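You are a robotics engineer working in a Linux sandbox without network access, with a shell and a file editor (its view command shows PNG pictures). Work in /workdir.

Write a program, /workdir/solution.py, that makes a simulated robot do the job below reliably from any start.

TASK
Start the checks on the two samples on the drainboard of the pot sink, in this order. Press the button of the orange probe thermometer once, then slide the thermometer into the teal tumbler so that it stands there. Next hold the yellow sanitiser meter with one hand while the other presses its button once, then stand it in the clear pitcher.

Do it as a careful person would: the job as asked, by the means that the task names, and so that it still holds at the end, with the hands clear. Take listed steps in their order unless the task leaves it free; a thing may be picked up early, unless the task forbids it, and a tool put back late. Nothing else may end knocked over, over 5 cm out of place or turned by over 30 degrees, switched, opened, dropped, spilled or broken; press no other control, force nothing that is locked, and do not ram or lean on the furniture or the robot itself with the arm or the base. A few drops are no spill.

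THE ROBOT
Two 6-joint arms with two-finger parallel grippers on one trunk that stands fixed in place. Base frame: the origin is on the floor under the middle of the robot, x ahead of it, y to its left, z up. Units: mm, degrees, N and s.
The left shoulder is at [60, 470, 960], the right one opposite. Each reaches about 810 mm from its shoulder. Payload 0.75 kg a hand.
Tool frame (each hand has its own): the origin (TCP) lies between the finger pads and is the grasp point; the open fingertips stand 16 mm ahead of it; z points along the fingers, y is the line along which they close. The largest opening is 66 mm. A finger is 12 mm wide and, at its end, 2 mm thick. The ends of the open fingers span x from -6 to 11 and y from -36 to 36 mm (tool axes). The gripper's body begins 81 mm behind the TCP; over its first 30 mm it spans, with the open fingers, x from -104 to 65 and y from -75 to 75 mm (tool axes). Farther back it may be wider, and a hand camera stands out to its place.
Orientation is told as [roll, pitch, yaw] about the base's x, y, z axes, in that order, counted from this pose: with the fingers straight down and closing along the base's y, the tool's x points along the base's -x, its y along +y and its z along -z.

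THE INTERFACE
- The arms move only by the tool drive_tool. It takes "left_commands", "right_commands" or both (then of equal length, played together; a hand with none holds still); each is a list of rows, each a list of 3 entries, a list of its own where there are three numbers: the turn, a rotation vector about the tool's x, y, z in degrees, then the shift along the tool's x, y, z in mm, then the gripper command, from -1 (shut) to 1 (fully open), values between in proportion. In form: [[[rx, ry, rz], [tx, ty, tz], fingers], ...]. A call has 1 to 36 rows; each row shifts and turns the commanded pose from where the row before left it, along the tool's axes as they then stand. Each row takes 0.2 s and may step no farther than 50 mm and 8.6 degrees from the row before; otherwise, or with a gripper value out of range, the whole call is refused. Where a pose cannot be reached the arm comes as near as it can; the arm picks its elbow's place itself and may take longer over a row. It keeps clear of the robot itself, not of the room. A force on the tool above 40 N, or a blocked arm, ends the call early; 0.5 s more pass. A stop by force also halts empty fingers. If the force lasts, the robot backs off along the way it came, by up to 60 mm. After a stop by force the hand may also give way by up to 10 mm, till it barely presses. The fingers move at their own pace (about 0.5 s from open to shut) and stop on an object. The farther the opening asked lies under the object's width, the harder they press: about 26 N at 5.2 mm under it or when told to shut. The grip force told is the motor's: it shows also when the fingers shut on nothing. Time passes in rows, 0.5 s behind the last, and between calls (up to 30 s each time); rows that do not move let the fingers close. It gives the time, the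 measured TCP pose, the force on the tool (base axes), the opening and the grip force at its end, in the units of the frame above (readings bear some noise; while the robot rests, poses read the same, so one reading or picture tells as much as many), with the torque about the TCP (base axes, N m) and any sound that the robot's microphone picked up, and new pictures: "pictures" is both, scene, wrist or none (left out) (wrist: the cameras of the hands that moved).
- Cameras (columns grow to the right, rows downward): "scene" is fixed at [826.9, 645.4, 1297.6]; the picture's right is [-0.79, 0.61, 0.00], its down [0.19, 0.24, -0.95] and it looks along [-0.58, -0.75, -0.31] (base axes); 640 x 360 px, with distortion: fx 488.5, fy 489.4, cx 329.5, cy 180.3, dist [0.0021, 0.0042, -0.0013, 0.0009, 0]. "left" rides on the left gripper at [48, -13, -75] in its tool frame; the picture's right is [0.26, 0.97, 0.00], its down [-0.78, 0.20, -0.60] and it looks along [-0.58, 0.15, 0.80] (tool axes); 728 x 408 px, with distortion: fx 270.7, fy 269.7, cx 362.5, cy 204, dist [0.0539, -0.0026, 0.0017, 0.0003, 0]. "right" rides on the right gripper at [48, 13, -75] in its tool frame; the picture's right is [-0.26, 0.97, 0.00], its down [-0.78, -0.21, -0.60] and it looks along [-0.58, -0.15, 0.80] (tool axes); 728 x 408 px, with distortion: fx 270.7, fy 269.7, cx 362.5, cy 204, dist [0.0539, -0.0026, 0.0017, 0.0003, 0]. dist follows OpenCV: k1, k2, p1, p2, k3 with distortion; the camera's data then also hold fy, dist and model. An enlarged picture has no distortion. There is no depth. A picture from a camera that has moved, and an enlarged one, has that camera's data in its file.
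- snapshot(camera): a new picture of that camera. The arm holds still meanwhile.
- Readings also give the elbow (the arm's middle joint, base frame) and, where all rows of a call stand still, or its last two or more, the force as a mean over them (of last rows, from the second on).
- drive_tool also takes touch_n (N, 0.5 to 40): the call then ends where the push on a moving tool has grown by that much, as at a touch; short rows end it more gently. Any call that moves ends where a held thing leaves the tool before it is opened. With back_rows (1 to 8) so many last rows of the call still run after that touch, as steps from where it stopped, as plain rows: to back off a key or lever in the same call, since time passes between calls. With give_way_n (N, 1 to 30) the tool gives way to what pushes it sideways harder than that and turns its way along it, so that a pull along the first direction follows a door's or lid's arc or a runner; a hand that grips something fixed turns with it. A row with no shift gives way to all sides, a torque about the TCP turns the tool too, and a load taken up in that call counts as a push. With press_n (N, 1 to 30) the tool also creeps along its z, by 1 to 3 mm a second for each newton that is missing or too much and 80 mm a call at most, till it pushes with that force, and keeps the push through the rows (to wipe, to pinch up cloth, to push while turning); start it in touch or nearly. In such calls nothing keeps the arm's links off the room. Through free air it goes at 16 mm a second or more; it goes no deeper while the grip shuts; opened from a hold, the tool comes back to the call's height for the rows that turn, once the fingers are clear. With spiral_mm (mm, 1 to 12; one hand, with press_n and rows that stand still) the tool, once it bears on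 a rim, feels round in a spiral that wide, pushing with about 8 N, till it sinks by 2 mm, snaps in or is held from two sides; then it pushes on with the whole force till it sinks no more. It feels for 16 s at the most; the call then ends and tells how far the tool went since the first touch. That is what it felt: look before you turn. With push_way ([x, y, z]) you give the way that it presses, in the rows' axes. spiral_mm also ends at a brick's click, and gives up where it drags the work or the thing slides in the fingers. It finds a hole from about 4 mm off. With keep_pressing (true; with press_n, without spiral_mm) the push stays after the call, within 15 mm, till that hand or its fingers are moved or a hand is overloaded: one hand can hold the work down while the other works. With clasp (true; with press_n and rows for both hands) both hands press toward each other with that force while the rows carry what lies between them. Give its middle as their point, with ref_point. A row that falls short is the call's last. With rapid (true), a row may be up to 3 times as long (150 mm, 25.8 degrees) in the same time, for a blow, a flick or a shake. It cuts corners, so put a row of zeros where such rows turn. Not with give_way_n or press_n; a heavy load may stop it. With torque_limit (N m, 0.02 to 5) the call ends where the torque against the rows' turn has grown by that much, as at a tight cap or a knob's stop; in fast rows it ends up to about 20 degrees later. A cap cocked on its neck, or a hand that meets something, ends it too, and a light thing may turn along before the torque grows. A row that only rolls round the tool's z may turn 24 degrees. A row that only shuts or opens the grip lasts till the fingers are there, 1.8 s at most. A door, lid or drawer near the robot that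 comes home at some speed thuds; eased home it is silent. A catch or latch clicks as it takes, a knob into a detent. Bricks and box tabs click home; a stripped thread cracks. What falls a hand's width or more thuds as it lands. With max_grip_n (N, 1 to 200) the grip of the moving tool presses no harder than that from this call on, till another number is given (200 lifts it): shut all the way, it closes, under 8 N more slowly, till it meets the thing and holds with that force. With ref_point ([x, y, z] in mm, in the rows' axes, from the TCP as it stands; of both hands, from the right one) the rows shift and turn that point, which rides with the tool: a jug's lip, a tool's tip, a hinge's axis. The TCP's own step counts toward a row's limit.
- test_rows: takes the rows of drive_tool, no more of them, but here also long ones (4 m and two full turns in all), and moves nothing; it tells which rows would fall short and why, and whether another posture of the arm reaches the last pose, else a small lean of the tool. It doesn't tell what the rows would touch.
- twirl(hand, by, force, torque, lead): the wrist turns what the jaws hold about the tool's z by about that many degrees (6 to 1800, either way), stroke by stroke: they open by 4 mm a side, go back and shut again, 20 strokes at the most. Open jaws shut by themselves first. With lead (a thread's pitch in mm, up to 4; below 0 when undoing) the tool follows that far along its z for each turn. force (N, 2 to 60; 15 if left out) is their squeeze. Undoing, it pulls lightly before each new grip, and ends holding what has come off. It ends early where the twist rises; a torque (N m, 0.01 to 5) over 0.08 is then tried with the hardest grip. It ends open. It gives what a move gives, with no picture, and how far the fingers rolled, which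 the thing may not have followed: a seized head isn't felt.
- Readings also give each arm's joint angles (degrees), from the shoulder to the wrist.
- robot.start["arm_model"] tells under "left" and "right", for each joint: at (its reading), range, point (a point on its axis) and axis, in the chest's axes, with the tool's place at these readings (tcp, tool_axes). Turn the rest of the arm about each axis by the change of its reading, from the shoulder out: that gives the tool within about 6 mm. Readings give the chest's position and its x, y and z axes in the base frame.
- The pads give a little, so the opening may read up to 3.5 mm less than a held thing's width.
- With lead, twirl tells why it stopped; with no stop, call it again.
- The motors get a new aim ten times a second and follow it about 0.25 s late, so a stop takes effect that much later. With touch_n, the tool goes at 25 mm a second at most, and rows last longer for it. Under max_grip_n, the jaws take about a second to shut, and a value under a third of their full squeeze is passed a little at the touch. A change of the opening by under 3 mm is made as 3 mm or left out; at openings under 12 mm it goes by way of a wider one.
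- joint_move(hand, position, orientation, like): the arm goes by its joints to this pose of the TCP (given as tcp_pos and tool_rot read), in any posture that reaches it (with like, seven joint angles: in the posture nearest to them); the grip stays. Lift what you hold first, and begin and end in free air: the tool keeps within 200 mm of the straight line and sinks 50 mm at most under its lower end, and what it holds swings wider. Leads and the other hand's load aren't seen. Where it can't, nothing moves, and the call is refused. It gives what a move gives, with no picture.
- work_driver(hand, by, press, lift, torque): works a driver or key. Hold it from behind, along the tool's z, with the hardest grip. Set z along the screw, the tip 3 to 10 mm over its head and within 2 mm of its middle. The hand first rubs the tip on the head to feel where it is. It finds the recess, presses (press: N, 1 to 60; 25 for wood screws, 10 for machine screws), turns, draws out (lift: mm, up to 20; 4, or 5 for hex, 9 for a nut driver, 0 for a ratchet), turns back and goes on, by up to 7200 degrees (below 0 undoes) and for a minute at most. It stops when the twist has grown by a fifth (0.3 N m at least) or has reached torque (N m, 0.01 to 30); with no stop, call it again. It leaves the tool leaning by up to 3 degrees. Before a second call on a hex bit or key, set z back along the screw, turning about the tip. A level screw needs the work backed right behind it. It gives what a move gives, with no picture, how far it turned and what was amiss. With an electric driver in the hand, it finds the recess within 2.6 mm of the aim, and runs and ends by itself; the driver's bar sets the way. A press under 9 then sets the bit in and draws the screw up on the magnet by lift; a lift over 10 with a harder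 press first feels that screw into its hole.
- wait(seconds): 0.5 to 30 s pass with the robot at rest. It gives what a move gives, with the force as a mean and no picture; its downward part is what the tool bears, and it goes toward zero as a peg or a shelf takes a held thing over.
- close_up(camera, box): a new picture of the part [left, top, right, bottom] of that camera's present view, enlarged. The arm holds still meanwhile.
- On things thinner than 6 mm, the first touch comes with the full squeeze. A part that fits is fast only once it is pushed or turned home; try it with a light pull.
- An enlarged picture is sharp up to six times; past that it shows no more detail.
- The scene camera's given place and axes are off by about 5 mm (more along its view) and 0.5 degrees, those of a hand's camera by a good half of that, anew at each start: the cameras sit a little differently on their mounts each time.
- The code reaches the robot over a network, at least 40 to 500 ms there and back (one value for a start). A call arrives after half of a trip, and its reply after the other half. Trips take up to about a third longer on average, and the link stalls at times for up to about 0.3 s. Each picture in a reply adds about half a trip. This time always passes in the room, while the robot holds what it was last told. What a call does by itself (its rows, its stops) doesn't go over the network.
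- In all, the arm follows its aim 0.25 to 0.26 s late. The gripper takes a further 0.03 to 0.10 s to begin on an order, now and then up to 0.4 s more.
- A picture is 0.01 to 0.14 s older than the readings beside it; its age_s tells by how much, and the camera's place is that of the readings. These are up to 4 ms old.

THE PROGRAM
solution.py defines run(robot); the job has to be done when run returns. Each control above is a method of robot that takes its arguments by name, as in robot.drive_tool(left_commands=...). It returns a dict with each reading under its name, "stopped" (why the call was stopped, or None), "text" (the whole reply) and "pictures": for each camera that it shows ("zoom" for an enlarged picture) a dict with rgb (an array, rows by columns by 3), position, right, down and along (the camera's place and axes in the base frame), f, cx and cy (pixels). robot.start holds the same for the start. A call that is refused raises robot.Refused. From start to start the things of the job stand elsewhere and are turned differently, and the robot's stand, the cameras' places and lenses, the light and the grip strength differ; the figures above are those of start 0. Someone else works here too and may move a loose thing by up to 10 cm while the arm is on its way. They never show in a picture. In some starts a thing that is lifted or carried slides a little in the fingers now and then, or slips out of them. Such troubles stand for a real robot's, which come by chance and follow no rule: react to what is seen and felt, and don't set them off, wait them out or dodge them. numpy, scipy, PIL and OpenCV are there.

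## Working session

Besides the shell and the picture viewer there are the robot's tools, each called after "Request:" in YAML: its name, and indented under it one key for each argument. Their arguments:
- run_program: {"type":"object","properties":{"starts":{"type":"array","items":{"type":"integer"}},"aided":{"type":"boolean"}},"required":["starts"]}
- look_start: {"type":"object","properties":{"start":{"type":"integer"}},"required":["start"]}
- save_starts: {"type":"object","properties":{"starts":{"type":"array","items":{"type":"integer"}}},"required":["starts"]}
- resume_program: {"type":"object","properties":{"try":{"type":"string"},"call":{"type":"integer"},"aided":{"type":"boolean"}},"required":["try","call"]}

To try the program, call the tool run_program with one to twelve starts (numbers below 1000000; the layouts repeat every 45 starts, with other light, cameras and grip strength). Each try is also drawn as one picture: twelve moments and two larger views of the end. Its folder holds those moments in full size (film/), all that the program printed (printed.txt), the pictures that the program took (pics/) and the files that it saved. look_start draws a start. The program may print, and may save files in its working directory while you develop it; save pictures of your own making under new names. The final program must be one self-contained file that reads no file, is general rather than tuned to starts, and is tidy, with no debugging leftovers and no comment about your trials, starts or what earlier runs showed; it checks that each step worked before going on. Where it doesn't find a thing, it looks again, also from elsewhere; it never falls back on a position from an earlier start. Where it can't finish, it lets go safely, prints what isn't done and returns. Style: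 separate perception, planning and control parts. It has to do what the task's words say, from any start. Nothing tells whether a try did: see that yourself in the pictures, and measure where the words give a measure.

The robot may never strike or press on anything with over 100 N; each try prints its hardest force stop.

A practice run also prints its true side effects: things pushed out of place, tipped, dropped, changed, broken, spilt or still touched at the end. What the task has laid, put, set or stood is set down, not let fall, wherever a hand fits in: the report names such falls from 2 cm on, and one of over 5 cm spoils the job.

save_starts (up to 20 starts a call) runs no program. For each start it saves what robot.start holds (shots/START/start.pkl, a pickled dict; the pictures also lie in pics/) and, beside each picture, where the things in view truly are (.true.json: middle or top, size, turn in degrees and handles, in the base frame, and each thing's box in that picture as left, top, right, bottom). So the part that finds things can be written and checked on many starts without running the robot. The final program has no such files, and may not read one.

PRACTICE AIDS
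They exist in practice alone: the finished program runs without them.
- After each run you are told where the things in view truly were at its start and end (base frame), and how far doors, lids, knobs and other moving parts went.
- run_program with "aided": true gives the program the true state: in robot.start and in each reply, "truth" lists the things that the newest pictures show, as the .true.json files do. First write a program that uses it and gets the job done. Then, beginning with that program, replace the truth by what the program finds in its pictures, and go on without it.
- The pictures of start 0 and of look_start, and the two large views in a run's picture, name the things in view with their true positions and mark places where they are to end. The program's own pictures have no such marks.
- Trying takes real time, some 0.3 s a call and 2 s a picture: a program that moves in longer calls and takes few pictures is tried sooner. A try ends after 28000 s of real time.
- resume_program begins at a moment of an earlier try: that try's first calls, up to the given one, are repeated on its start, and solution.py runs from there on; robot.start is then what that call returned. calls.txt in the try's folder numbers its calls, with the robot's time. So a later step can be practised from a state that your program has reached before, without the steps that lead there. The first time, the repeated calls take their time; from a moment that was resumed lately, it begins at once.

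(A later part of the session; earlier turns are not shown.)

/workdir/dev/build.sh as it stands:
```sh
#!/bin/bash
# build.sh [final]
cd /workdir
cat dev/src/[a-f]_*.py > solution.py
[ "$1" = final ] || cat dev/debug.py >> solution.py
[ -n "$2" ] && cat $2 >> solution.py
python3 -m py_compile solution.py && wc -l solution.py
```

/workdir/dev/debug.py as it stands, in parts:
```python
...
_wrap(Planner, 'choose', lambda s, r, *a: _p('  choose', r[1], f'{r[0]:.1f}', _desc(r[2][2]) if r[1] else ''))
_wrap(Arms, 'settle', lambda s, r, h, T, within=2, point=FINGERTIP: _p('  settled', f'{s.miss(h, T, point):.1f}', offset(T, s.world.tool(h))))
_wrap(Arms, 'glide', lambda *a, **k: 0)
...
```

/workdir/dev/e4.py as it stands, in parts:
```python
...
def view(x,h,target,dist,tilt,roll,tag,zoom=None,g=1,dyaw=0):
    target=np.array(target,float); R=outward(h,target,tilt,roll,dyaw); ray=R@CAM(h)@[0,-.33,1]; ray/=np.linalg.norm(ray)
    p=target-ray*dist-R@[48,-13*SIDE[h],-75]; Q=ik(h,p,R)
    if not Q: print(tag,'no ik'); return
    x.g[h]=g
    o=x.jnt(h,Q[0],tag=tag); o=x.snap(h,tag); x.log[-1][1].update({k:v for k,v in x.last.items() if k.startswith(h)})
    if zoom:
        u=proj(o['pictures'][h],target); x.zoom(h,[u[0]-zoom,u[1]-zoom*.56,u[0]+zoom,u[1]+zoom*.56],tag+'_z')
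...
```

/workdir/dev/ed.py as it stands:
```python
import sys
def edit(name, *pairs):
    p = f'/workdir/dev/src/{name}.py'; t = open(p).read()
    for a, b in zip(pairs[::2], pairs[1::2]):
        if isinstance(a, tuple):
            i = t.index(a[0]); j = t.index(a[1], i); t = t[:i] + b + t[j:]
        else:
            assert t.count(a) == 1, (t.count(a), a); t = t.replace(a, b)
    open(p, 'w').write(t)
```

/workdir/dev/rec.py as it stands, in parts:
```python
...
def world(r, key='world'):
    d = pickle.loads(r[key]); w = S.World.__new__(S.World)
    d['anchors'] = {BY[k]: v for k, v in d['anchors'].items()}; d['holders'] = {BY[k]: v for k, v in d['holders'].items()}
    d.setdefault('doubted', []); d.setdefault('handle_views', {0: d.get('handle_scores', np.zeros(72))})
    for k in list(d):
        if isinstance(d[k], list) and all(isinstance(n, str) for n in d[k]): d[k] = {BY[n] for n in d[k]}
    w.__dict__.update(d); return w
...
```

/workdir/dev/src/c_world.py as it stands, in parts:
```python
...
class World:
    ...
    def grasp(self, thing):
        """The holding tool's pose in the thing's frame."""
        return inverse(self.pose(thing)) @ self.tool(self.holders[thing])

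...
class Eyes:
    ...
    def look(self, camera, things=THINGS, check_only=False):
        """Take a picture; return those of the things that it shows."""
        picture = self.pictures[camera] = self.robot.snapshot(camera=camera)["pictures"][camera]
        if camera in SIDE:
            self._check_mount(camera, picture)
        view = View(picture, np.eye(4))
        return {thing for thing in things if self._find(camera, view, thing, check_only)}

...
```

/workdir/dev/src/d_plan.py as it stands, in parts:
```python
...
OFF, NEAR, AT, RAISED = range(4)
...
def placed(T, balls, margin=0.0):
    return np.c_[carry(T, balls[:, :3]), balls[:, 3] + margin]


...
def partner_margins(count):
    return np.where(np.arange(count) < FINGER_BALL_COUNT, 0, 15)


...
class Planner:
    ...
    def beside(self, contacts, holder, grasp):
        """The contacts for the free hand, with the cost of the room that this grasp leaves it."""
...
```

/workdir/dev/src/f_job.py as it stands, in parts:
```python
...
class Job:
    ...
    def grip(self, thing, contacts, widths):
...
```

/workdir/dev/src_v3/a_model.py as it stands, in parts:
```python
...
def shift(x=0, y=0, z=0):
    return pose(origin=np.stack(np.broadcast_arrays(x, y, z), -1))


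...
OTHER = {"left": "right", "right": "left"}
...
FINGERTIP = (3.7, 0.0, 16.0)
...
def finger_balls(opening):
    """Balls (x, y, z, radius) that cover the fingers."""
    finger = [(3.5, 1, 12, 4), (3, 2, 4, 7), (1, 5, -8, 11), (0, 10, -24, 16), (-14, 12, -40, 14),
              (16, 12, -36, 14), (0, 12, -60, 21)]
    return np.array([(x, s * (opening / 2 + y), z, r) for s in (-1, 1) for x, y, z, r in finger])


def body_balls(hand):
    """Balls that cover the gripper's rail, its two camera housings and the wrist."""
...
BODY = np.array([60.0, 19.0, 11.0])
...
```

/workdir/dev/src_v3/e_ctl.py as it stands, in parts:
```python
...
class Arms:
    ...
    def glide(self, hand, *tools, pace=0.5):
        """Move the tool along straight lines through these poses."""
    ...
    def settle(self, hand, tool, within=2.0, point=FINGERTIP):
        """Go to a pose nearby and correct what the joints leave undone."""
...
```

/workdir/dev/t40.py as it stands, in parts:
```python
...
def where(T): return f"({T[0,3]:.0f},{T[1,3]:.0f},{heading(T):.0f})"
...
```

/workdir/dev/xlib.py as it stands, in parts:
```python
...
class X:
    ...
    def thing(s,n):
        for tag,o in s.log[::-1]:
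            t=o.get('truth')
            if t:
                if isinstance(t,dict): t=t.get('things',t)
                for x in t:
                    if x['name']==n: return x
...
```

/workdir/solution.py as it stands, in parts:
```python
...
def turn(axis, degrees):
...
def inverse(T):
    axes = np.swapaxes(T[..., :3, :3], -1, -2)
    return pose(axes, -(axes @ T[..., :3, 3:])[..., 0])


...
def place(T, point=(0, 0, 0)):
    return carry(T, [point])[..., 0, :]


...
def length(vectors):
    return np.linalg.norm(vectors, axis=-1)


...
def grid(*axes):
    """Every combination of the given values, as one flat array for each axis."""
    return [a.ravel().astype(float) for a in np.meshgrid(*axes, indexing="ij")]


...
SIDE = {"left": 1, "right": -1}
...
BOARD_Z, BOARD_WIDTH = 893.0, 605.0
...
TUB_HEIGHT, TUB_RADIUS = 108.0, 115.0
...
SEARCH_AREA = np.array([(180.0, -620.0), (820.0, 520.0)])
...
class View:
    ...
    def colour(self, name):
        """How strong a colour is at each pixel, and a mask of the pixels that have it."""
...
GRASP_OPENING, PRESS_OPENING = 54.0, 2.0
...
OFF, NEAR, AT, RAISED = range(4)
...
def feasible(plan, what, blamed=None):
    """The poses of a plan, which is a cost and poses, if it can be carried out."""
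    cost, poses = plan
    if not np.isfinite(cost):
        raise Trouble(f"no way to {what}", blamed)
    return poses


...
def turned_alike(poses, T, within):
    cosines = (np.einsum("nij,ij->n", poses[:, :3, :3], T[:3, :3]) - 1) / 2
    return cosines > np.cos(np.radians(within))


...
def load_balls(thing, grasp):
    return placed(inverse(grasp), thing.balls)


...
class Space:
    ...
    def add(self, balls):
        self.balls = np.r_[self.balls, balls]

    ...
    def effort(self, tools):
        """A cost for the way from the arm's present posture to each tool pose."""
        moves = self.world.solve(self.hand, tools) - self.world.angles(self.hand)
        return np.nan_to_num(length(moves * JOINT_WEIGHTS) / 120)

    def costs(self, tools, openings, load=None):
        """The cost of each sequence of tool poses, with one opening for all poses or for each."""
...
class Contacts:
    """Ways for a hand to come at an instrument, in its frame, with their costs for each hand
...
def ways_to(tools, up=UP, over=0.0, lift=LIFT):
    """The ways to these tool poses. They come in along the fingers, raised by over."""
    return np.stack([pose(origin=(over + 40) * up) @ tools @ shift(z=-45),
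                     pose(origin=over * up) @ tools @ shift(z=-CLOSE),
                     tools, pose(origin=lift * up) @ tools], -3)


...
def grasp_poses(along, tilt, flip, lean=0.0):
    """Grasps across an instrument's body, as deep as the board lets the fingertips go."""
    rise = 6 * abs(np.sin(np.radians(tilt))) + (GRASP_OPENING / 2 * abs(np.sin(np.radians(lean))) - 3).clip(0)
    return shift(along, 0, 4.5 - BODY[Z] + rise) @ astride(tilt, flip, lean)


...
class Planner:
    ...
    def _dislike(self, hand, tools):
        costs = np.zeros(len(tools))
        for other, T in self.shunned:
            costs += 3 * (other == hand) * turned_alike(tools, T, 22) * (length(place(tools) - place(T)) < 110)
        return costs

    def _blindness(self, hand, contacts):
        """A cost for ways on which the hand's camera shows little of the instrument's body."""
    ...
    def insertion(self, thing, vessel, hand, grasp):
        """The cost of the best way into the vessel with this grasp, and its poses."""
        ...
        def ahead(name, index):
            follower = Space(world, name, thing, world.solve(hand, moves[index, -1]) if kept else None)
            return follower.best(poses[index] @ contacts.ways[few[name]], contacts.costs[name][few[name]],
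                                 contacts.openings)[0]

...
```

View /workdir/dev/m.png

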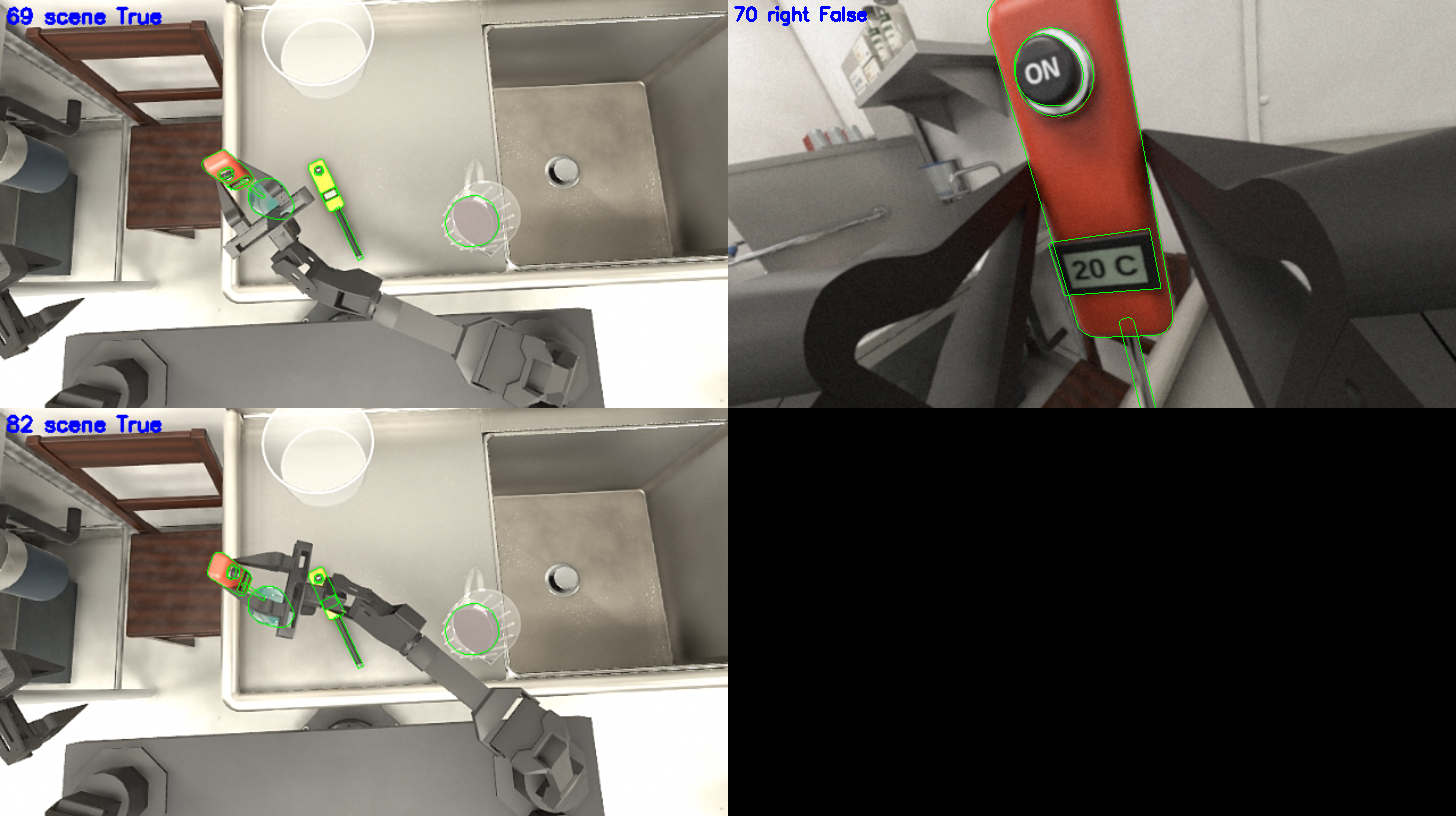

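```bash
cd /workdir/dev; cp -r src src_v4; cat > /tmp/e.py <<'EOF'
from ed import edit
edit('a_model', 'rest=(14, 12)', 'rest=(14, 10)')
edit('d_plan',
 '''        """The contacts for the free hand, with the cost of the room that this grasp leaves it."""
        free = OTHER[holder]
        gripper = np.r_[finger_balls(min(contacts.openings[AT], 2 * BODY[Y])), body_balls(free)]
        holding = np.r_[finger_balls(2 * BODY[Y]), body_balls(holder)]
        holding = placed(grasp, holding, partner_margins(len(holding)))
''',
 '''        """The contacts for the free hand, with the cost of the room that this grasp leaves it.
        Fingers that are to close keep farther from the holding ones."""
        free, closing = OTHER[holder], contacts.openings[AT] > 2 * BODY[Y]
        gripper = np.r_[finger_balls(2 * BODY[Y] if closing else contacts.openings[AT]), body_balls(free)]
        holding = np.r_[finger_balls(2 * BODY[Y]), body_balls(holder)]
        holding = placed(grasp, holding, partner_margins(len(holding)).clip(8 * closing))
''')
edit('f_job',
 '''        taker, _ = self.grip(thing, planner.beside(takeovers, giver, world.grasp(thing)), self.BODY_WIDTHS)
''',
 '''        takeovers = planner.beside(takeovers, giver, world.grasp(thing))
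        taker, _ = self.grip(thing, takeovers, world.openings[giver] + np.array([-5, 5]))
''',
 '''        self.arms.settle(hand, shift(z=8) @ tool, within=5)
        self.arms.settle(hand, tool, within=5)
''',
 '''        self.arms.settle(hand, shift(z=18) @ tool, within=5)
        self.arms.glide(hand, tool)
''',
 '''            if vessel not in seen and index == 0:
''',
 '''            if index == 0 and vessel not in seen and vessel not in self.eyes.look(OTHER[hand], [vessel, thing]):
''')
EOF
PYTHONPATH=. python3 /tmp/e.py; ./build.sh debug; cat dry.sh; grep -l "regrasp" ../runs/02[4-9]*/dev.txt ../runs/03*/dev.txt | wc -l; ls -d ../runs/02[4-9]* ../runs/03* | wc -l; grep -h -A12 "\] regrasp" ../runs/02[4-9]*/dev.txt ../runs/03*/dev.txt | grep "choose\|held tip" | cut -c1-200 | sed 's/.*held/held/' | head -40
```

```text
2148 solution.py
#!/bin/bash
cd /workdir/dev; export OMP_NUM_THREADS=1 OPENBLAS_NUM_THREADS=1
L=${@:-$(seq 0 34)}
echo $L | tr ' ' '\n' | xargs -P2 -n3 python3 t40.py 2>&1 | sort -n | sed 's/ ~[0-9]//g' | cut -c1-260
43
59
held tip[-23.7  -0.2  -5.2] b-31 s-0 w0 B
[66 120]   choose left 1.0 tip[10.  -0.  -4.4] b20 s0 w0 A180
held tip[-23.9  -0.2  -5. ] b-30 s0 w0 B
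held tip[10.4 -0.2 -2.4] b-40 s0 w-0 A
held tip[10.4 -0.2 -2.4] b-40 s0 w-0 A
held tip[ 9.7 -0.2 -4.3] b-29 s4 w-1 A
held tip[ 9.7 -0.2 -4.3] b-29 s4 w-1 A
held tip[-26.    0.2  -6.1] b-21 s-0 w1 A
held tip[-26.    0.2  -6.1] b-21 s-0 w1 A
held tip[11.9  0.1 -3.4] b-30 s-0 w-0 A
held tip[11.9  0.1 -3.4] b-30 s-0 w-0 A
held tip[11.9 -0.3 -5. ] b-29 s1 w-0 A
held tip[11.9 -0.3 -5. ] b-29 s1 w-0 A
held tip[ 9.8  0.2 -4. ] b-39 s-0 w0 A
held tip[ 9.8  0.2 -4. ] b-39 s-0 w0 A
held tip[ 9.1 -0.5 -4.4] b-29 s7 w-1 A
[95 222]   choose right 1.8 tip[44.   0.  -6.5] b-0 s0 w0 A180
held tip[ 9.1 -0.5 -4.3] b-30 s7 w-1 A
held tip[-7.3 -0.1 -7.4] b-10 s1 w0 A
held tip[-7.3 -0.1 -7.4] b-10 s1 w0 A
held tip[28.5  0.7 -3.5] b20 s-7 w0 A
held tip[28.5  0.7 -3.5] b20 s-7 w0 A
held tip[10.2 -0.  -3.8] b-30 s1 w-0 A
held tip[10.2 -0.  -3.8] b-30 s1 w-0 A
held tip[44.1 -0.1 -3.9] b54 s-0 w0 A
held tip[44.1 -0.1 -3.9] b54 s-0 w0 A
held tip[-7.  -0.1  0.3] b-30 s1 w-0 A
held tip[-7.  -0.1  0.3] b-30 s1 w-0 A
held tip[11.7 -0.1 -2.7] b-30 s0 w-0 A
held tip[11.7 -0.1 -2.7] b-30 s0 w-0 A
held tip[10.  -0.1 -2. ] b-27 s0 w-0 A
held tip[10.  -0.1 -2. ] b-27 s0 w-0 A
held tip[11.   0.  -2.3] b-28 s0 w-0 A
held tip[11.   0.  -2.3] b-28 s0 w-0 A
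held tip[26.6  0.1 -3.2] b30 s0 w1 A
held tip[26.6  0.1 -3.2] b30 s0 w1 A
held tip[-8.1  0.2  0.9] b12 s-1 w0 A
held tip[-8.1  0.2  0.9] b12 s-1 w0 A
held tip[10.1  0.1 -4.5] b-30 s0 w-0 A
held tip[10.1  0.1 -4.5] b-30 s0 w-0 A
```

```bash
cd /workdir/dev; for f in ../runs/02[4-9]*/dev.txt ../runs/03*/dev.txt; do awk -v f=$(basename $(dirname $f)) '/\] regrasp/{r=1; h=""} r&&/held tip/{s=$0; sub(/.*held /,"",s); h=s} r&&/ choose /{s=$0; sub(/.*choose /,"",s); print f, "|", h, "|", s; r=0} r&&/lay_down/{print f, "lay"; r=0}' $f; done | cut -c1-130 | head -70
```

```text
025_start10 | tip[-23.7  -0.2  -5.2] b-31 s-0 w0 B | left 1.0 tip[10.  -0.  -4.4] b20 s0 w0 A180
025_start10 lay
025_start11 lay
025_start14 lay
025_start14 lay
025_start15 lay
025_start2 lay
025_start26 | tip[ 9.1 -0.5 -4.4] b-29 s7 w-1 A | right 1.8 tip[44.   0.  -6.5] b-0 s0 w0 A180
025_start29 lay
025_start30 lay
025_start6 lay
025_start7 lay
025_start8 lay
027_start16 lay
027_start19 lay
027_start20 lay
027_start21 lay
027_start21 lay
027_start21 lay
027_start22 lay
027_start22 lay
027_start23 | tip[42.9 -0.3  4.6] b30 s9 w1 A | left 0.2 tip[-8.   0.  -6.5] b-0 s0 w0 A180
027_start23 | tip[16.8 -0.1 -1.1] b-39 s0 w0 A | right 1.7 tip[44.  -0.  -4.4] b20 s0 w0 A180
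027_start30 lay
027_start30 lay
027_start31 lay
028_start0 | tip[-44.    0.2  -3. ] b30 s-0 w1 A | left 0.3 tip[-8.   0.  -5.5] b10 s0 w0 A180
028_start0 lay
028_start12 lay
028_start12 lay
028_start18 lay
028_start18 lay
028_start24 lay
028_start24 lay
028_start27 lay
028_start28 lay
028_start33 lay
028_start34 lay
028_start46 lay
028_start46 lay
028_start49 lay
028_start50 lay
030_start51 lay
030_start54 lay
030_start55 lay
030_start56 lay
030_start56 lay
030_start59 lay
030_start62 lay
030_start62 lay
030_start63 lay
030_start63 | tip[ 9.9 -0.1 -3.4] b-17 s0 w-0 A | right 1.6 tip[44.   0.  -5.5] b10 s0 w0 A180
031_start32 lay
031_start47 lay
031_start47 | tip[-7.9 -0.2 -4.4] b-29 s-0 w0 B180 | left 4.3 tip[10.   0.  -3.5] b30 s0 w0 A
031_start47 lay
031_start51 lay
031_start51 | tip[-24.3   0.2  -7. ] b-10 s2 w-0 B-180 | right 1.1 tip[28.   0.  -4.4] b20 s0 w0 A
031_start51 | tip[-24.4  -3.7  -6.7] b-11 s-32 w-0 B180 | right 0.8 tip[10.  -0.  -5.5] b10 s0 w0 A
031_start52 lay
031_start52 lay
031_start53 lay
031_start53 | tip[-7.3  0.2 -4.7] b-10 s-0 w-0 B180 | right 1.2 tip[28.  -0.  -4.4] b20 s0 w0 A
031_start54 | tip[ 3.1  0.5 -3.4] b12 s-0 w1 A90 | left 2.1 tip[-8.  -0.  -6.5] b-0 s0 w0 A-90
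```

```bash
cd /workdir/dev; time ./dry.sh > dry_new.txt 2>&1; cut -c1-200 dry_new.txt | head -40
```

```text
0 P r1.7 t43 j52 G r5.4 -25/20/0A j43 M3.6(371,13,140)z150r90 H l0.6 10/10/0A180 I0.0 | G r2.6 10/-30/0A M1.8(361,13,120)z55r0 P l1.3 t43 >(360,-17,134) G r2.1 10/10/8A j49 I0.6 | 17s
1 P l0.3 t15 G l0.3 -8/10/0A I0.0 | G l2.4 10/-30/0A M2.3(409,59,-119)z55r-30 P r1.4 t43 >(409,54,-104) G r3.0 10/20/-8A j49 I0.8 | 15s
2 P r1.3 t30 j49 G r2.6 10/-20/-8A j51 I0.7 | G r3.0 10/-40/0A M2.3(477,-32,121)z55r30 P l0.8 t30 >(357,-88,150) G r1.0 10/10/0A I0.5 | 12s
3 P l1.8 t30 j45 DRAG l1.9 -110/11/-27B j46 >(500,141,97) G l2.0 -8/-0/8A j43 I0.0 | G l6.0 10/-30/-8B M2.8(453,52,-56)z55r-0 P r2.7 t55 M5.6(424,24,-41)z210r41 H r3.1 44/-0/0A180 I1.6 | 13s
4 P l0.9 t30 G l1.8 -8/30/0A j48 I0.0 | G l2.7 -8/-30/0A M1.5(357,58,-140)z55r-0 P r0.7 t30 >(357,53,-150) G r1.3 10/20/0A I0.5 | 11s
5 P l2.2 t43 DRAG l0.7 -110/-21/-15B >(506,171,59) G l1.2 -8/-0/8A I0.0 | G l2.8 10/-30/0A M1.9(405,115,-99)z55r0 P r1.3 t43 >(407,-0,-104) G r1.4 10/20/0A I0.9 | 11s
6 P l0.2 t15 G l0.2 -8/10/0A I0.0 | G l2.7 10/-30/0A M2.8(356,57,-140)z95r-30 P r1.6 t43 >(356,112,-75) G l2.2 10/10/0A I0.9 | 16s
7 P l0.7 t30 G l1.2 10/40/0A I0.1 | G l3.9 44/50/0A M2.3(475,19,79)z55r-0 P r2.2 t55 >(475,-71,164) G r1.3 28/20/0A j49 I0.0 | 14s
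8 P l0.7 t30 G l3.0 10/-10/-15A j49 I0.0 | G l2.4 10/-30/0A M2.3(356,59,-140)z55r-0 P r1.3 t43 >(356,84,-135) G r2.2 10/30/0A I0.6 | 12s
9 P r1.0 t30 G r3.8 10/-21/-15A j50 I0.3 | G l3.0 10/-40/0A M1.6(357,-92,-80)z55r0 P r0.8 t30 >(357,-92,-90) G r0.8 10/20/0A I0.4 | 10s
10 P l1.1 t30 DRAG l1.8 -110/33/-27B j51 >(507,60,94) G l1.2 -8/30/0A I0.1 | G l3.9 10/-40/8A M1.3(460,-42,-100)z55r-30 P r0.6 t15 >(460,-17,-75) G r2.2 10/20/-8A j50 I0.8 | 12s
11 P l0.7 t30 G l0.6 -8/30/0A I0.0 | G r3.4 10/-30/8A j52 M2.2(358,12,140)z55r0 P l1.3 t43 >(358,-18,150) G r1.6 10/10/8A I0.6 | 11s
12 P l1.5 t43 G l3.1 -8/-30/0B >(445,69,-75) G l0.9 10/-10/0A j50 I0.0 | G r3.5 10/-30/8A M2.8(355,64,120)z95r30 P l1.4 t43 M7.3(415,64,-40)z150r-90 H l4.8 -42/-10/-0B-180 M4.0(415,9,-46)z270r-0 H r1.
13 P r2.8 t43 G l4.3 -42/-40/0B j51 >(327,-12,-105) G l2.5 -8/-10/0A I0.8 | G l2.7 10/-30/0A j52 M2.2(417,-37,-120)z55r-30 P r1.4 t43 >(357,-42,-105) G r0.8 10/10/0A I0.5 | 14s
14 P r1.3 t43 DRAG r1.5 -110/-0/-27B >(429,-26,108) G l0.9 -8/30/0A I0.2 | G r3.1 10/-30/0A M1.9(357,26,80)z55r-0 P l1.3 t43 >(357,-84,135) G r1.0 10/10/0A I0.5 | 18s
15 P l0.7 t30 G l1.4 -8/30/8A I0.0 | DRAG l1.4 -160/-40/0B >(470,42,-90) G l2.5 10/-30/0A M2.4(414,111,-119)z55r-0 P r1.5 t43 >(416,51,-119) G r1.7 28/20/0A I0.4 | 19s
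16 P l0.6 t15 G l0.3 -8/10/0A I0.0 | DRAG l1.7 -110/-0/-15B >(419,60,-76) G l2.4 10/-30/0A M1.8(407,62,-80)z55r-0 P r1.3 t43 >(408,2,-104) G r1.2 10/20/0A I0.7 | 13s
17 P l0.6 t15 G l4.0 -42/-20/0A >(506,239,60) G l0.2 -8/10/0A I0.0 | G l3.0 10/-20/0A M2.7(356,59,-120)z55r0 P r2.4 t55 >(356,59,-120) G r1.1 10/20/0A I0.4 | 17s
18 P l1.5 t43 DRAG l1.2 -110/-11/-27B >(534,333,91) G l0.3 -8/-0/0A I0.0 | G l5.4 10/-0/-8A >(462,340,-179) G l3.1 10/-20/0A M5.0(405,159,-179)z95r-0 P r3.0 t55 M4.6(468,-5,-119)z270r-41 H r1.6 44/-0/
19 P l0.9 t30 DRAG l1.4 -110/22/-27B >(504,108,97) G l1.3 -8/10/8A j49 I0.0 | G l2.5 10/-30/0A M2.3(409,-43,-140)z55r-30 P r1.4 t43 >(409,37,-90) G r1.9 28/20/-8A I0.4 | 16s
20 P l0.7 t30 G l3.2 -8/21/15A j47 I0.0 | G l2.4 10/-30/0A M2.0(409,61,-80)z55r0 P r1.3 t43 >(409,31,-120) G r1.0 10/20/0A I0.4 | 12s
21 P r0.7 t30 G r3.7 28/30/0A >(357,-92,-104) G r1.2 -8/-0/0A I1.0 | G r4.6 -8/10/0A >(417,-151,-59) G r2.3 10/-30/0A M2.6(357,-92,160)z55r-0 P l1.4 t43 >(357,-92,150) G r1.0 10/10/0A I0.5 | 18s
22 P l0.7 t30 G l1.2 10/-10/-8A I0.0 | G l3.1 10/-30/-8A M2.3(409,-49,-119)z55r-30 P r1.4 t43 >(408,1,-89) G r2.2 10/10/-8A j49 I0.9 | 14s
23 P l3.0 t55 j51 DRAG l2.7 -110/-13/38B j46 >(472,111,-125) G l1.0 -8/-0/-8A I0.0 | G l5.4 10/-31/15A M2.0(417,10,-121)z95r-30 P r0.8 t30 >(418,95,-106) G r2.3 28/30/-8A I0.4 | 14s
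24 P r0.9 t15 j50 G r3.3 -8/20/0A >(385,-43,165) G l0.9 -8/30/0A I0.0 | G l2.5 10/-30/0A M2.9(475,18,-40)z95r-30 P r1.3 t43 >(385,-13,-90) G r0.8 28/20/0A I0.0 | 11s
25 P l0.5 t15 G l5.0 44/40/8A I0.2 | G l3.2 10/-40/0A M2.4(405,57,-140)z95r-30 P r0.8 t30 M4.9(465,2,-119)z330r-41 H r1.6 44/10/0A180 I0.4 | 12s
26 P l0.3 t15 G l0.7 -8/-0/0A j48 I0.0 | G l3.9 10/-30/8A M1.7(458,56,-100)z55r-30 P r0.9 t30 M4.9(420,-109,-90)z210r0 H r1.9 44/10/0A180 I0.8 | 11s
27 P r1.4 t43 DRAG l1.0 -110/-40/0B >(492,-177,-74) G r1.4 -8/-0/0A j47 I0.7 | G r2.8 10/-30/0A M2.4(357,-145,140)z55r-0 P l1.4 t43 >(357,-150,150) G r1.0 10/10/0A I0.5 | 12s
28 P l0.8 t30 G l1.6 28/30/0A I0.1 | G l4.7 28/30/0B M5.2(405,74,140)z95r30 P r5.2 t55 >(435,-11,180) G r1.8 28/20/0A j48 I0.5 | 12s
29 P l0.8 t30 G l3.4 10/-10/-15A j45 I0.0 | G r5.2 -25/-0/0A >(359,-77,-75) G r3.7 10/-20/-8A j52 M3.3(358,-42,140)z55r0 P l1.6 t43 >(419,-77,-59) G r3.8 10/-0/0A j44 I1.9 | 17s
30 P r0.7 t30 G r5.0 44/20/-8A j50 >(416,44,-135) G l1.3 10/-0/-8A j50 I0.0 | SLIDE r1.6 t15 >(360,-90,-86) G l2.8 -8/-30/0A M1.5(356,-96,-100)z55r-30 P r0.8 t30 >(356,-46,-75) G r0.8 10/10/0A I0.5 | 
31 P l1.9 t43 SLIDE l3.1 t43 >(462,82,90) G l0.4 -8/20/0A I0.0 | G l3.4 -8/-30/0A M1.6(357,56,-119)z55r-30 P r0.8 t30 >(356,81,-104) G r1.8 28/20/0A I0.4 | 14s
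32 P l0.7 t30 G l3.5 10/21/-15A j44 I0.0 | G l2.4 10/-30/0A M1.9(358,56,-120)z55r-0 P r1.4 t43 >(358,51,-105) G r1.4 10/20/0A I0.7 | 15s
33 P l1.0 t30 G l3.9 28/50/8A j42 I0.2 | G l6.1 10/-21/15A j45 M2.9(357,13,-120)z55r-30 P r1.4 t43 M4.6(417,68,-180)z210r-90 H r1.9 44/30/0A180 I0.4 | 17s
34 P l1.3 t43 SLIDE l2.5 t43 >(582,293,72) G l1.1 -8/-0/8A I0.0 | G l2.4 10/-30/0A M3.3(357,1,-119)z55r-30 P r1.5 t43 >(357,21,-104) G r1.4 10/10/0A j48 I0.5 | 17s
real	4m15.130s
user	7m6.844s
sys	1m12.900s
```

```bash
cd /workdir/dev; cat > /tmp/e.py <<'EOF'
from ed import edit
edit('f_job',
 '''        self.arms.settle(hand, shift(z=18) @ tool, within=5)
        self.arms.glide(hand, tool)
''',
 '''        for above in (8, 0):
            self.arms.settle(hand, shift(z=above) @ tool, within=5, slack=12)
''')
edit('e_ctl', 'def settle(self, hand, tool, within=2.0, point=FINGERTIP):', 'def settle(self, hand, tool, within=2.0, point=FINGERTIP, slack=4.0):',
 '> within + 4:', '> within + slack:')
EOF
PYTHONPATH=. python3 /tmp/e.py; sed -i 's/lambda s, r, h, T, within=2, point=FINGERTIP:/lambda s, r, h, T, within=2, point=FINGERTIP, slack=0:/' debug.py; ./build.sh debug; ls -la dry.txt; for n in 3 12 18 25 26 33; do grep "^$n " dry.txt | cut -c1-300; grep "^$n " dry_new.txt | cut -c1-300; done; cat t40.py | head -80
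```

```text
2148 solution.py
-rw-r--r-- 1 agent agent 5683 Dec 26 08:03 dry.txt
3 P l1.8 t30 j45 DRAG l1.9 -110/11/-27B j46 >(500,141,97) G l2.0 -8/-0/8A j43 I0.0 | G l6.0 10/-30/-8B M2.8(453,52,-56)z55r-0 P r2.7 t55 M5.4(424,24,-41)z210r41 H r3.0 44/-0/0A180 I1.6 | 11s
3 P l1.8 t30 j45 DRAG l1.9 -110/11/-27B j46 >(500,141,97) G l2.0 -8/-0/8A j43 I0.0 | G l6.0 10/-30/-8B M2.8(453,52,-56)z55r-0 P r2.7 t55 M5.6(424,24,-41)z210r41 H r3.1 44/-0/0A180 I1.6 | 13s
12 P l1.5 t43 G l3.1 -8/-30/0B >(445,69,-75) G l0.9 10/-10/0A j50 I0.0 | G r3.5 10/-30/8A M2.8(355,64,120)z95r30 P l1.4 t43 M6.9(415,9,-40)z210r-90 H l4.2 -42/-10/-0B-180 M3.2(415,9,-0)z270r-25 H r1.1 10/20/0A I0.4 | 10s
12 P l1.5 t43 G l3.1 -8/-30/0B >(445,69,-75) G l0.9 10/-10/0A j50 I0.0 | G r3.5 10/-30/8A M2.8(355,64,120)z95r30 P l1.4 t43 M7.3(415,64,-40)z150r-90 H l4.8 -42/-10/-0B-180 M4.0(415,9,-46)z270r-0 H r1.1 10/20/0A I0.4 | 13s
18 P l1.5 t43 DRAG l1.2 -110/-11/-27B >(534,333,91) G l0.2 -8/-0/0A I0.0 | G l5.4 10/-0/-8A >(462,340,-179) G l3.1 10/-20/0A M5.0(405,159,-179)z95r-0 P r3.0 t55 M4.5(468,-5,-90)z270r0 H r1.5 28/20/0A180 I0.5 | 12s
18 P l1.5 t43 DRAG l1.2 -110/-11/-27B >(534,333,91) G l0.3 -8/-0/0A I0.0 | G l5.4 10/-0/-8A >(462,340,-179) G l3.1 10/-20/0A M5.0(405,159,-179)z95r-0 P r3.0 t55 M4.6(468,-5,-119)z270r-41 H r1.6 44/-0/0A180 I0.4 | 22s
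25 P l0.5 t15 G l5.0 44/40/8A I0.2 | G l3.2 10/-40/0A M2.4(405,57,-140)z95r-30 P r0.8 t30 M4.6(415,2,-119)z330r-41 H r1.3 28/20/0A180 I0.4 | 9s
25 P l0.5 t15 G l5.0 44/40/8A I0.2 | G l3.2 10/-40/0A M2.4(405,57,-140)z95r-30 P r0.8 t30 M4.9(465,2,-119)z330r-41 H r1.6 44/10/0A180 I0.4 | 12s
26 P l0.3 t15 G l0.7 -8/-0/0A j48 I0.0 | G l3.9 10/-30/8A M1.7(458,56,-100)z55r-30 P r0.9 t30 M4.9(420,-109,-90)z210r0 H r1.9 44/10/0A180 I0.8 | 8s
26 P l0.3 t15 G l0.7 -8/-0/0A j48 I0.0 | G l3.9 10/-30/8A M1.7(458,56,-100)z55r-30 P r0.9 t30 M4.9(420,-109,-90)z210r0 H r1.9 44/10/0A180 I0.8 | 11s
33 P l1.0 t30 G l3.9 10/41/15A j47 I0.0 | G l6.0 10/-21/15A j45 M2.9(357,13,-120)z55r-30 P r1.4 t43 M4.1(417,-42,-99)z270r-41 H r1.3 28/20/0A180 I0.1 | 8s
33 P l1.0 t30 G l3.9 28/50/8A j42 I0.2 | G l6.1 10/-21/15A j45 M2.9(357,13,-120)z55r-30 P r1.4 t43 M4.6(417,68,-180)z210r-90 H r1.9 44/30/0A180 I0.4 | 17s
"""offline dry run of the real job logic on true layouts, with perfect arms and eyes"""
from rec import *
import time
g = S.__dict__; globals().update({k: v for k, v in g.items() if not k.startswith('__') and k not in ('start',)})
BO = pickle.load(open('/workdir/dev/boards.pkl', 'rb')); TUBS = pickle.load(open('/workdir/dev/tubs.pkl', 'rb'))
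def true_world(s):
    w0, vs, TR = surveyed(s); w = World(start(s)); bias = np.mean([place(w0.pose(t)) - place(TR[t]) for t in TR], 0)
    for th in THINGS: w.put_on_board(th, TR[th])
    w.handle_views = {0: -1. * (abs((HANDLE_YAWS - heading(TR[PITCHER]) + 180) % 360 - 180) > 7)}
    w.board = shift(-bias[0], -bias[1]) @ BO[s]; w.tub = place(w.board, TUBS[s])
    for h in SIDE: w.readings[h] = joint_angles(h, lookouts(h)[0])
    return w
def desc(G):
    r = grasp_roll(G); G = turn(X, -r) @ G; z = G[:3, 2]; tip = place(G, FINGERTIP)
    return f"{tip[0]:.0f}/{np.degrees(np.arctan2(-z[0], -z[2])):.0f}/{np.degrees(np.arcsin(G[2, 1])):.0f}{'A' if G[0, 0] > 0 else 'B'}{int(r) or ''}"
def where(T): return f"({T[0,3]:.0f},{T[1,3]:.0f},{heading(T):.0f})"
class MA(Arms):
    def __init__(s, w): s.world, s.clicks, s.fingers, s.width = w, 0, dict.fromkeys(SIDE, 1.), 38
    def follow(s, h, path, pace=1, eased=False): s.world.readings[h] = np.array(path[-1])
    def pause(s, h): pass
    def open_to(s, h, o): s.fingers[h] = 2 * o / 66 - 1; s.world.openings[h] = o or s.width
    def push(s, *a): s.clicks += 1
class ME:
    def __init__(s, w): s.w = w
    def look(s, c, things=THINGS, check_only=False): s.w.doubted -= set(things); return set(things)
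class Dry(Job):
    def __init__(s, w):
        s.world, s.planner, s.out, s.exits, s.arms, s.eyes = w, Planner(w, start(0)["pictures"]), [], {}, MA(w), ME(w)
        s.surveyed, s.finished, s.pressed, s.troubles = True, False, set(), Counter()
    def come_to(s, th, C):
        c = s.planner.choose(th, C)[0]; h, way = Job.come_to(s, th, C); w = s.world; q = w.solve(h, w.pose(th) @ way)
        tag = 'SLIDE' if C.ways is s.planner.SLIDES.ways else 'P' if C.openings[AT] < 5 else 'DRAG' if C.openings[AT] < 50 else 'H' if w.holders[th] else 'G'; s.arms.width = 4 if tag == 'DRAG' else 38
        s.out.append(f"{tag} {h[0]}{c:.1f} " + (desc(way[AT]) if tag not in 'P SLIDE'.split() else f"t{np.degrees(np.arccos(-way[AT][2, 2])):.0f}") + (f" j{q[:, 2].min():.0f}" if q[:, 2].min() < 52 else '')); return h, way
    def release(s, h, th, T, o): s.out.append('>' + where(T)); Job.release(s, h, th, T, o)
    def hold_out(s, th, m): Job.hold_out(s, th, m); T = s.world.pose(th); s.out.append(f'M{m[0]:.1f}{where(T)}z{T[2,3]-893:.0f}r{roll_toward(T[2], 1):.0f}')
    def let_loose(s, h):
        for th, v in ((THERMOMETER, TUMBLER), (METER, PITCHER)):
            if th in s.world.doubted: s.out.append(f'I{s.planner.insertion(th, v, h, inverse(s.world.pose(th)) @ s.world.tool(h))[0]:.1f} |')
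        Job.let_loose(s, h)
    def attempt(s, a):
        try: a()
        except Trouble as e:
            s.out.append(f'!{e}!'); s.troubles[str(e)] += 3
            if e.blamed: s.planner.shun(e.blamed)
if __name__ == '__main__':
    for s in map(int, sys.argv[1:]):
        d = Dry(true_world(s)); t0 = time.time(); d.work()
        print(s, *filter(None, d.out), f'{time.time() - t0:.0f}s', flush=True)
```

```bash
cd /workdir/dev; cat > /tmp/e.py <<'EOF'
from ed import edit
edit('c_world', '''        self.board = shift(250, 450, BOARD_Z)
        self.tub = place(self.board, (540, -200, 0))
''', '''        # Until the board is found, it is taken to fill the search area.
        self.board, self.tub = shift(SEARCH_AREA[0, X], SEARCH_AREA[1, Y], BOARD_Z), None
''')
edit('d_plan', '''        self.cylinders = [(0, 0, 70, 3000), (*world.tub[:2], TUB_RADIUS + 12, BOARD_Z + TUB_HEIGHT + 6)]
''', '''        self.cylinders = [TRUNK]
        if world.tub is not None:
            self.cylinders.append((*world.tub[:2], TUB_RADIUS + 12, BOARD_Z + TUB_HEIGHT + 6))
''', '''TRAVEL_ROOM = 12.0
''', '''TRAVEL_ROOM = 12.0
TRUNK = (0, 0, 70, 3000)
''', '''    """The room that one arm has. Each obstacle is grown by the least gap to be kept from it."""
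''', '''    """The room that one arm has. Obstacles are balls and upright cylinders (x, y, radius, top),
    each grown by the least gap to be kept from it."""
''')
EOF
PYTHONPATH=. python3 /tmp/e.py; ./build.sh final; awk 'length>110{print FILENAME":"FNR": "length}' src/*.py | wc -l; awk 'length>110{print FILENAME":"FNR": "$0}' src/*.py; python3 -m pyflakes ../solution.py 2>&1 | head; python3 - <<'EOF'
import ast,re,collections
src=open('/workdir/solution.py').read(); t=ast.parse(src)
names=set()
for n in ast.walk(t):
    if isinstance(n,(ast.FunctionDef,ast.ClassDef)): names.add(n.name)
    if isinstance(n,ast.Name) and isinstance(n.ctx,ast.Store): names.add(n.id)
    if isinstance(n,ast.Attribute) and isinstance(n.ctx,ast.Store): names.add(n.attr)
    if isinstance(n,ast.alias): names.add(n.asname or n.name)
    if isinstance(n,ast.arg): names.add(n.arg)
print([n for n in names if len(re.findall(r'\b'+re.escape(n)+r'\b',src))<2])
for f in ast.walk(t):
    if isinstance(f,ast.FunctionDef):
        st={n.id for n in ast.walk(f) if isinstance(n,ast.Name) and isinstance(n.ctx,ast.Store)}|{a.arg for a in f.args.args}
        ld={n.id for n in ast.walk(f) if isinstance(n,ast.Name) and isinstance(n.ctx,ast.Load)}
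        u=st-ld-{'_','self'}
        if u: print(f.name,u)
EOF
```

```text
2070 solution.py
12
src/d_plan.py:240:         return Contacts(self.ways, {**self.costs, hand: np.where(alike, np.inf, self.costs[hand])}, self.openings)
src/d_plan.py:257:     return Contacts(ways, dict.fromkeys(SIDE, (tilt / 40) ** 2 + (tools[:, Z, Y] / 0.7) ** 4), (PRESS_OPENING,) * 4)
src/d_plan.py:329:             costs += 3 * (other == hand) * turned_alike(tools, T, 22) * (length(place(tools) - place(T)) < 110)
src/d_plan.py:395:         ways = turn(X, face) @ ways_to(grasp_poses(self.ALONG[index], self.TILT[index], self.FLIP[index], lean))
src/d_plan.py:411:             costs = (contacts.costs[hand] + self._blindness(hand, contacts) + self._dislike(hand, tools[:, NEAR])
src/d_plan.py:449:         costs[chosen] += space.costs(moves[chosen], opening, load_balls(thing, inverse(poses[0]) @ moves[0, -1]))
src/d_plan.py:456:                     best = min(best, (costs[chosen[k]] + min(ahead(name, chosen[k]) for name in few), chosen[k]))
src/d_plan.py:502:         x, y, yaw, bend = (a[:, None] for a in grid(range(-210, 211, 30), range(-210, 211, 30), turns, (-1, 0, 1)))
src/d_plan.py:505:         paths = pivot @ shift(x * (share + bow), y * (share - bow)) @ turn(Z, yaw * share) @ inverse(pivot) @ T
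src/f_job.py:279:         poses = feasible(self.planner.insertion(thing, vessel, hand, world.grasp(thing)), f"the {vessel.name}")
src/f_job.py:291:             if index == 0 and vessel not in seen and vessel not in self.eyes.look(OTHER[hand], [vessel, thing]):
src/f_job.py:324:                 steps.append((f"stand the {thing.name} in the {vessel.name}", thing, partial(self.stand, thing, vessel)))
python3.13: No module named pyflakes
[]
fit_pose {'member'}
find_on_board {'count'}
```

```bash
cd /workdir/dev; cat > /tmp/e.py <<'EOF'
from ed import edit
edit('b_see', '''    strength, member = view.colour(thing.colour)
    T, scale = start''', '''    strength = view.colour(thing.colour)[0]
    T, scale = start''', 'count, _, stats, centres = cv2.connectedComponentsWithStats(view.colour(thing.colour)[1])',
 'stats, centres = cv2.connectedComponentsWithStats(view.colour(thing.colour)[1])[2:]')
edit('d_plan',
'''        alike = turned_alike(self.ways[:, AT], way[AT], 30)
        return Contacts(self.ways, {**self.costs, hand: np.where(alike, np.inf, self.costs[hand])}, self.openings)
''', '''        costs = np.where(turned_alike(self.ways[:, AT], way[AT], 30), np.inf, self.costs[hand])
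        return Contacts(self.ways, {**self.costs, hand: costs}, self.openings)
''',
'''    return Contacts(ways, dict.fromkeys(SIDE, (tilt / 40) ** 2 + (tools[:, Z, Y] / 0.7) ** 4), (PRESS_OPENING,) * 4)
''', '''    costs = (tilt / 40) ** 2 + (tools[:, Z, Y] / 0.7) ** 4
    return Contacts(ways, dict.fromkeys(SIDE, costs), (PRESS_OPENING,) * 4)
''',
'''            costs += 3 * (other == hand) * turned_alike(tools, T, 22) * (length(place(tools) - place(T)) < 110)
''', '''            if other == hand:
                costs += 3 * (turned_alike(tools, T, 22) & (length(place(tools) - place(T)) < 110))
''',
'''        ways = turn(X, face) @ ways_to(grasp_poses(self.ALONG[index], self.TILT[index], self.FLIP[index], lean))
''', '''        grasps = grasp_poses(self.ALONG[index], self.TILT[index], self.FLIP[index], lean)
        ways = turn(X, face) @ ways_to(grasps)
''',
'''            costs = (contacts.costs[hand] + self._blindness(hand, contacts) + self._dislike(hand, tools[:, NEAR])
                     + space.effort(tools[:, OFF]) / 4)
''', '''            costs = (contacts.costs[hand] + self._blindness(hand, contacts)
                     + self._dislike(hand, tools[:, NEAR]) + space.effort(tools[:, OFF]) / 4)
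''',
'''        costs[chosen] += space.costs(moves[chosen], opening, load_balls(thing, inverse(poses[0]) @ moves[0, -1]))
''', '''        load = load_balls(thing, inverse(poses[0]) @ moves[0, -1])
        costs[chosen] += space.costs(moves[chosen], opening, load)
''',
'''                    best = min(best, (costs[chosen[k]] + min(ahead(name, chosen[k]) for name in few), chosen[k]))
''', '''                    index = chosen[k]
                    best = min(best, (costs[index] + min(ahead(name, index) for name in few), index))
''',
'''        x, y, yaw, bend = (a[:, None] for a in grid(range(-210, 211, 30), range(-210, 211, 30), turns, (-1, 0, 1)))
''', '''        shifts = range(-210, 211, 30)
        x, y, yaw, bend = (a[:, None] for a in grid(shifts, shifts, turns, (-1, 0, 1)))
''',
'''        paths = pivot @ shift(x * (share + bow), y * (share - bow)) @ turn(Z, yaw * share) @ inverse(pivot) @ T
''', '''        steps = shift(x * (share + bow), y * (share - bow)) @ turn(Z, yaw * share)
        paths = pivot @ steps @ inverse(pivot) @ T
''')
edit('f_job',
'''        poses = feasible(self.planner.insertion(thing, vessel, hand, world.grasp(thing)), f"the {vessel.name}")
''', '''        insertion = self.planner.insertion(thing, vessel, hand, world.grasp(thing))
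        poses = feasible(insertion, f"the {vessel.name}")
''',
'''            if index == 0 and vessel not in seen and vessel not in self.eyes.look(OTHER[hand], [vessel, thing]):
''', '''            if vessel not in seen:
                seen = self.eyes.look(OTHER[hand], [vessel, thing])
            if vessel not in seen and index == 0:
''',
'''                steps.append((f"stand the {thing.name} in the {vessel.name}", thing, partial(self.stand, thing, vessel)))
''', '''                steps.append((f"stand the {thing.name} in the {vessel.name}", thing,
                              partial(self.stand, thing, vessel)))
''')
EOF
PYTHONPATH=. python3 /tmp/e.py; ./build.sh final; awk 'length>110' ../solution.py; ./dry.sh 1 5 10 | cut -c1-150; ./build.sh debug
```

```text
2081 solution.py
1 P l0.3 t15 G l0.3 -8/10/0A I0.0 | G l2.4 10/-30/0A M2.3(409,59,-119)z55r-30 P r1.4 t43 >(409,54,-104) G r3.0 10/20/-8A j49 I0.8 | 15s
5 P l2.2 t43 DRAG l0.7 -110/-21/-15B >(506,171,59) G l1.2 -8/-0/8A I0.0 | G l2.8 10/-30/0A M1.9(405,115,-99)z55r0 P r1.3 t43 >(407,-0,-104) G r1.4 10/
10 P l1.1 t30 DRAG l1.8 -110/33/-27B j51 >(507,60,94) G l1.2 -8/30/0A I0.1 | G l3.9 10/-40/8A M1.3(460,-42,-100)z55r-30 P r0.6 t15 >(460,-17,-75) G r2
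2163 solution.py
```

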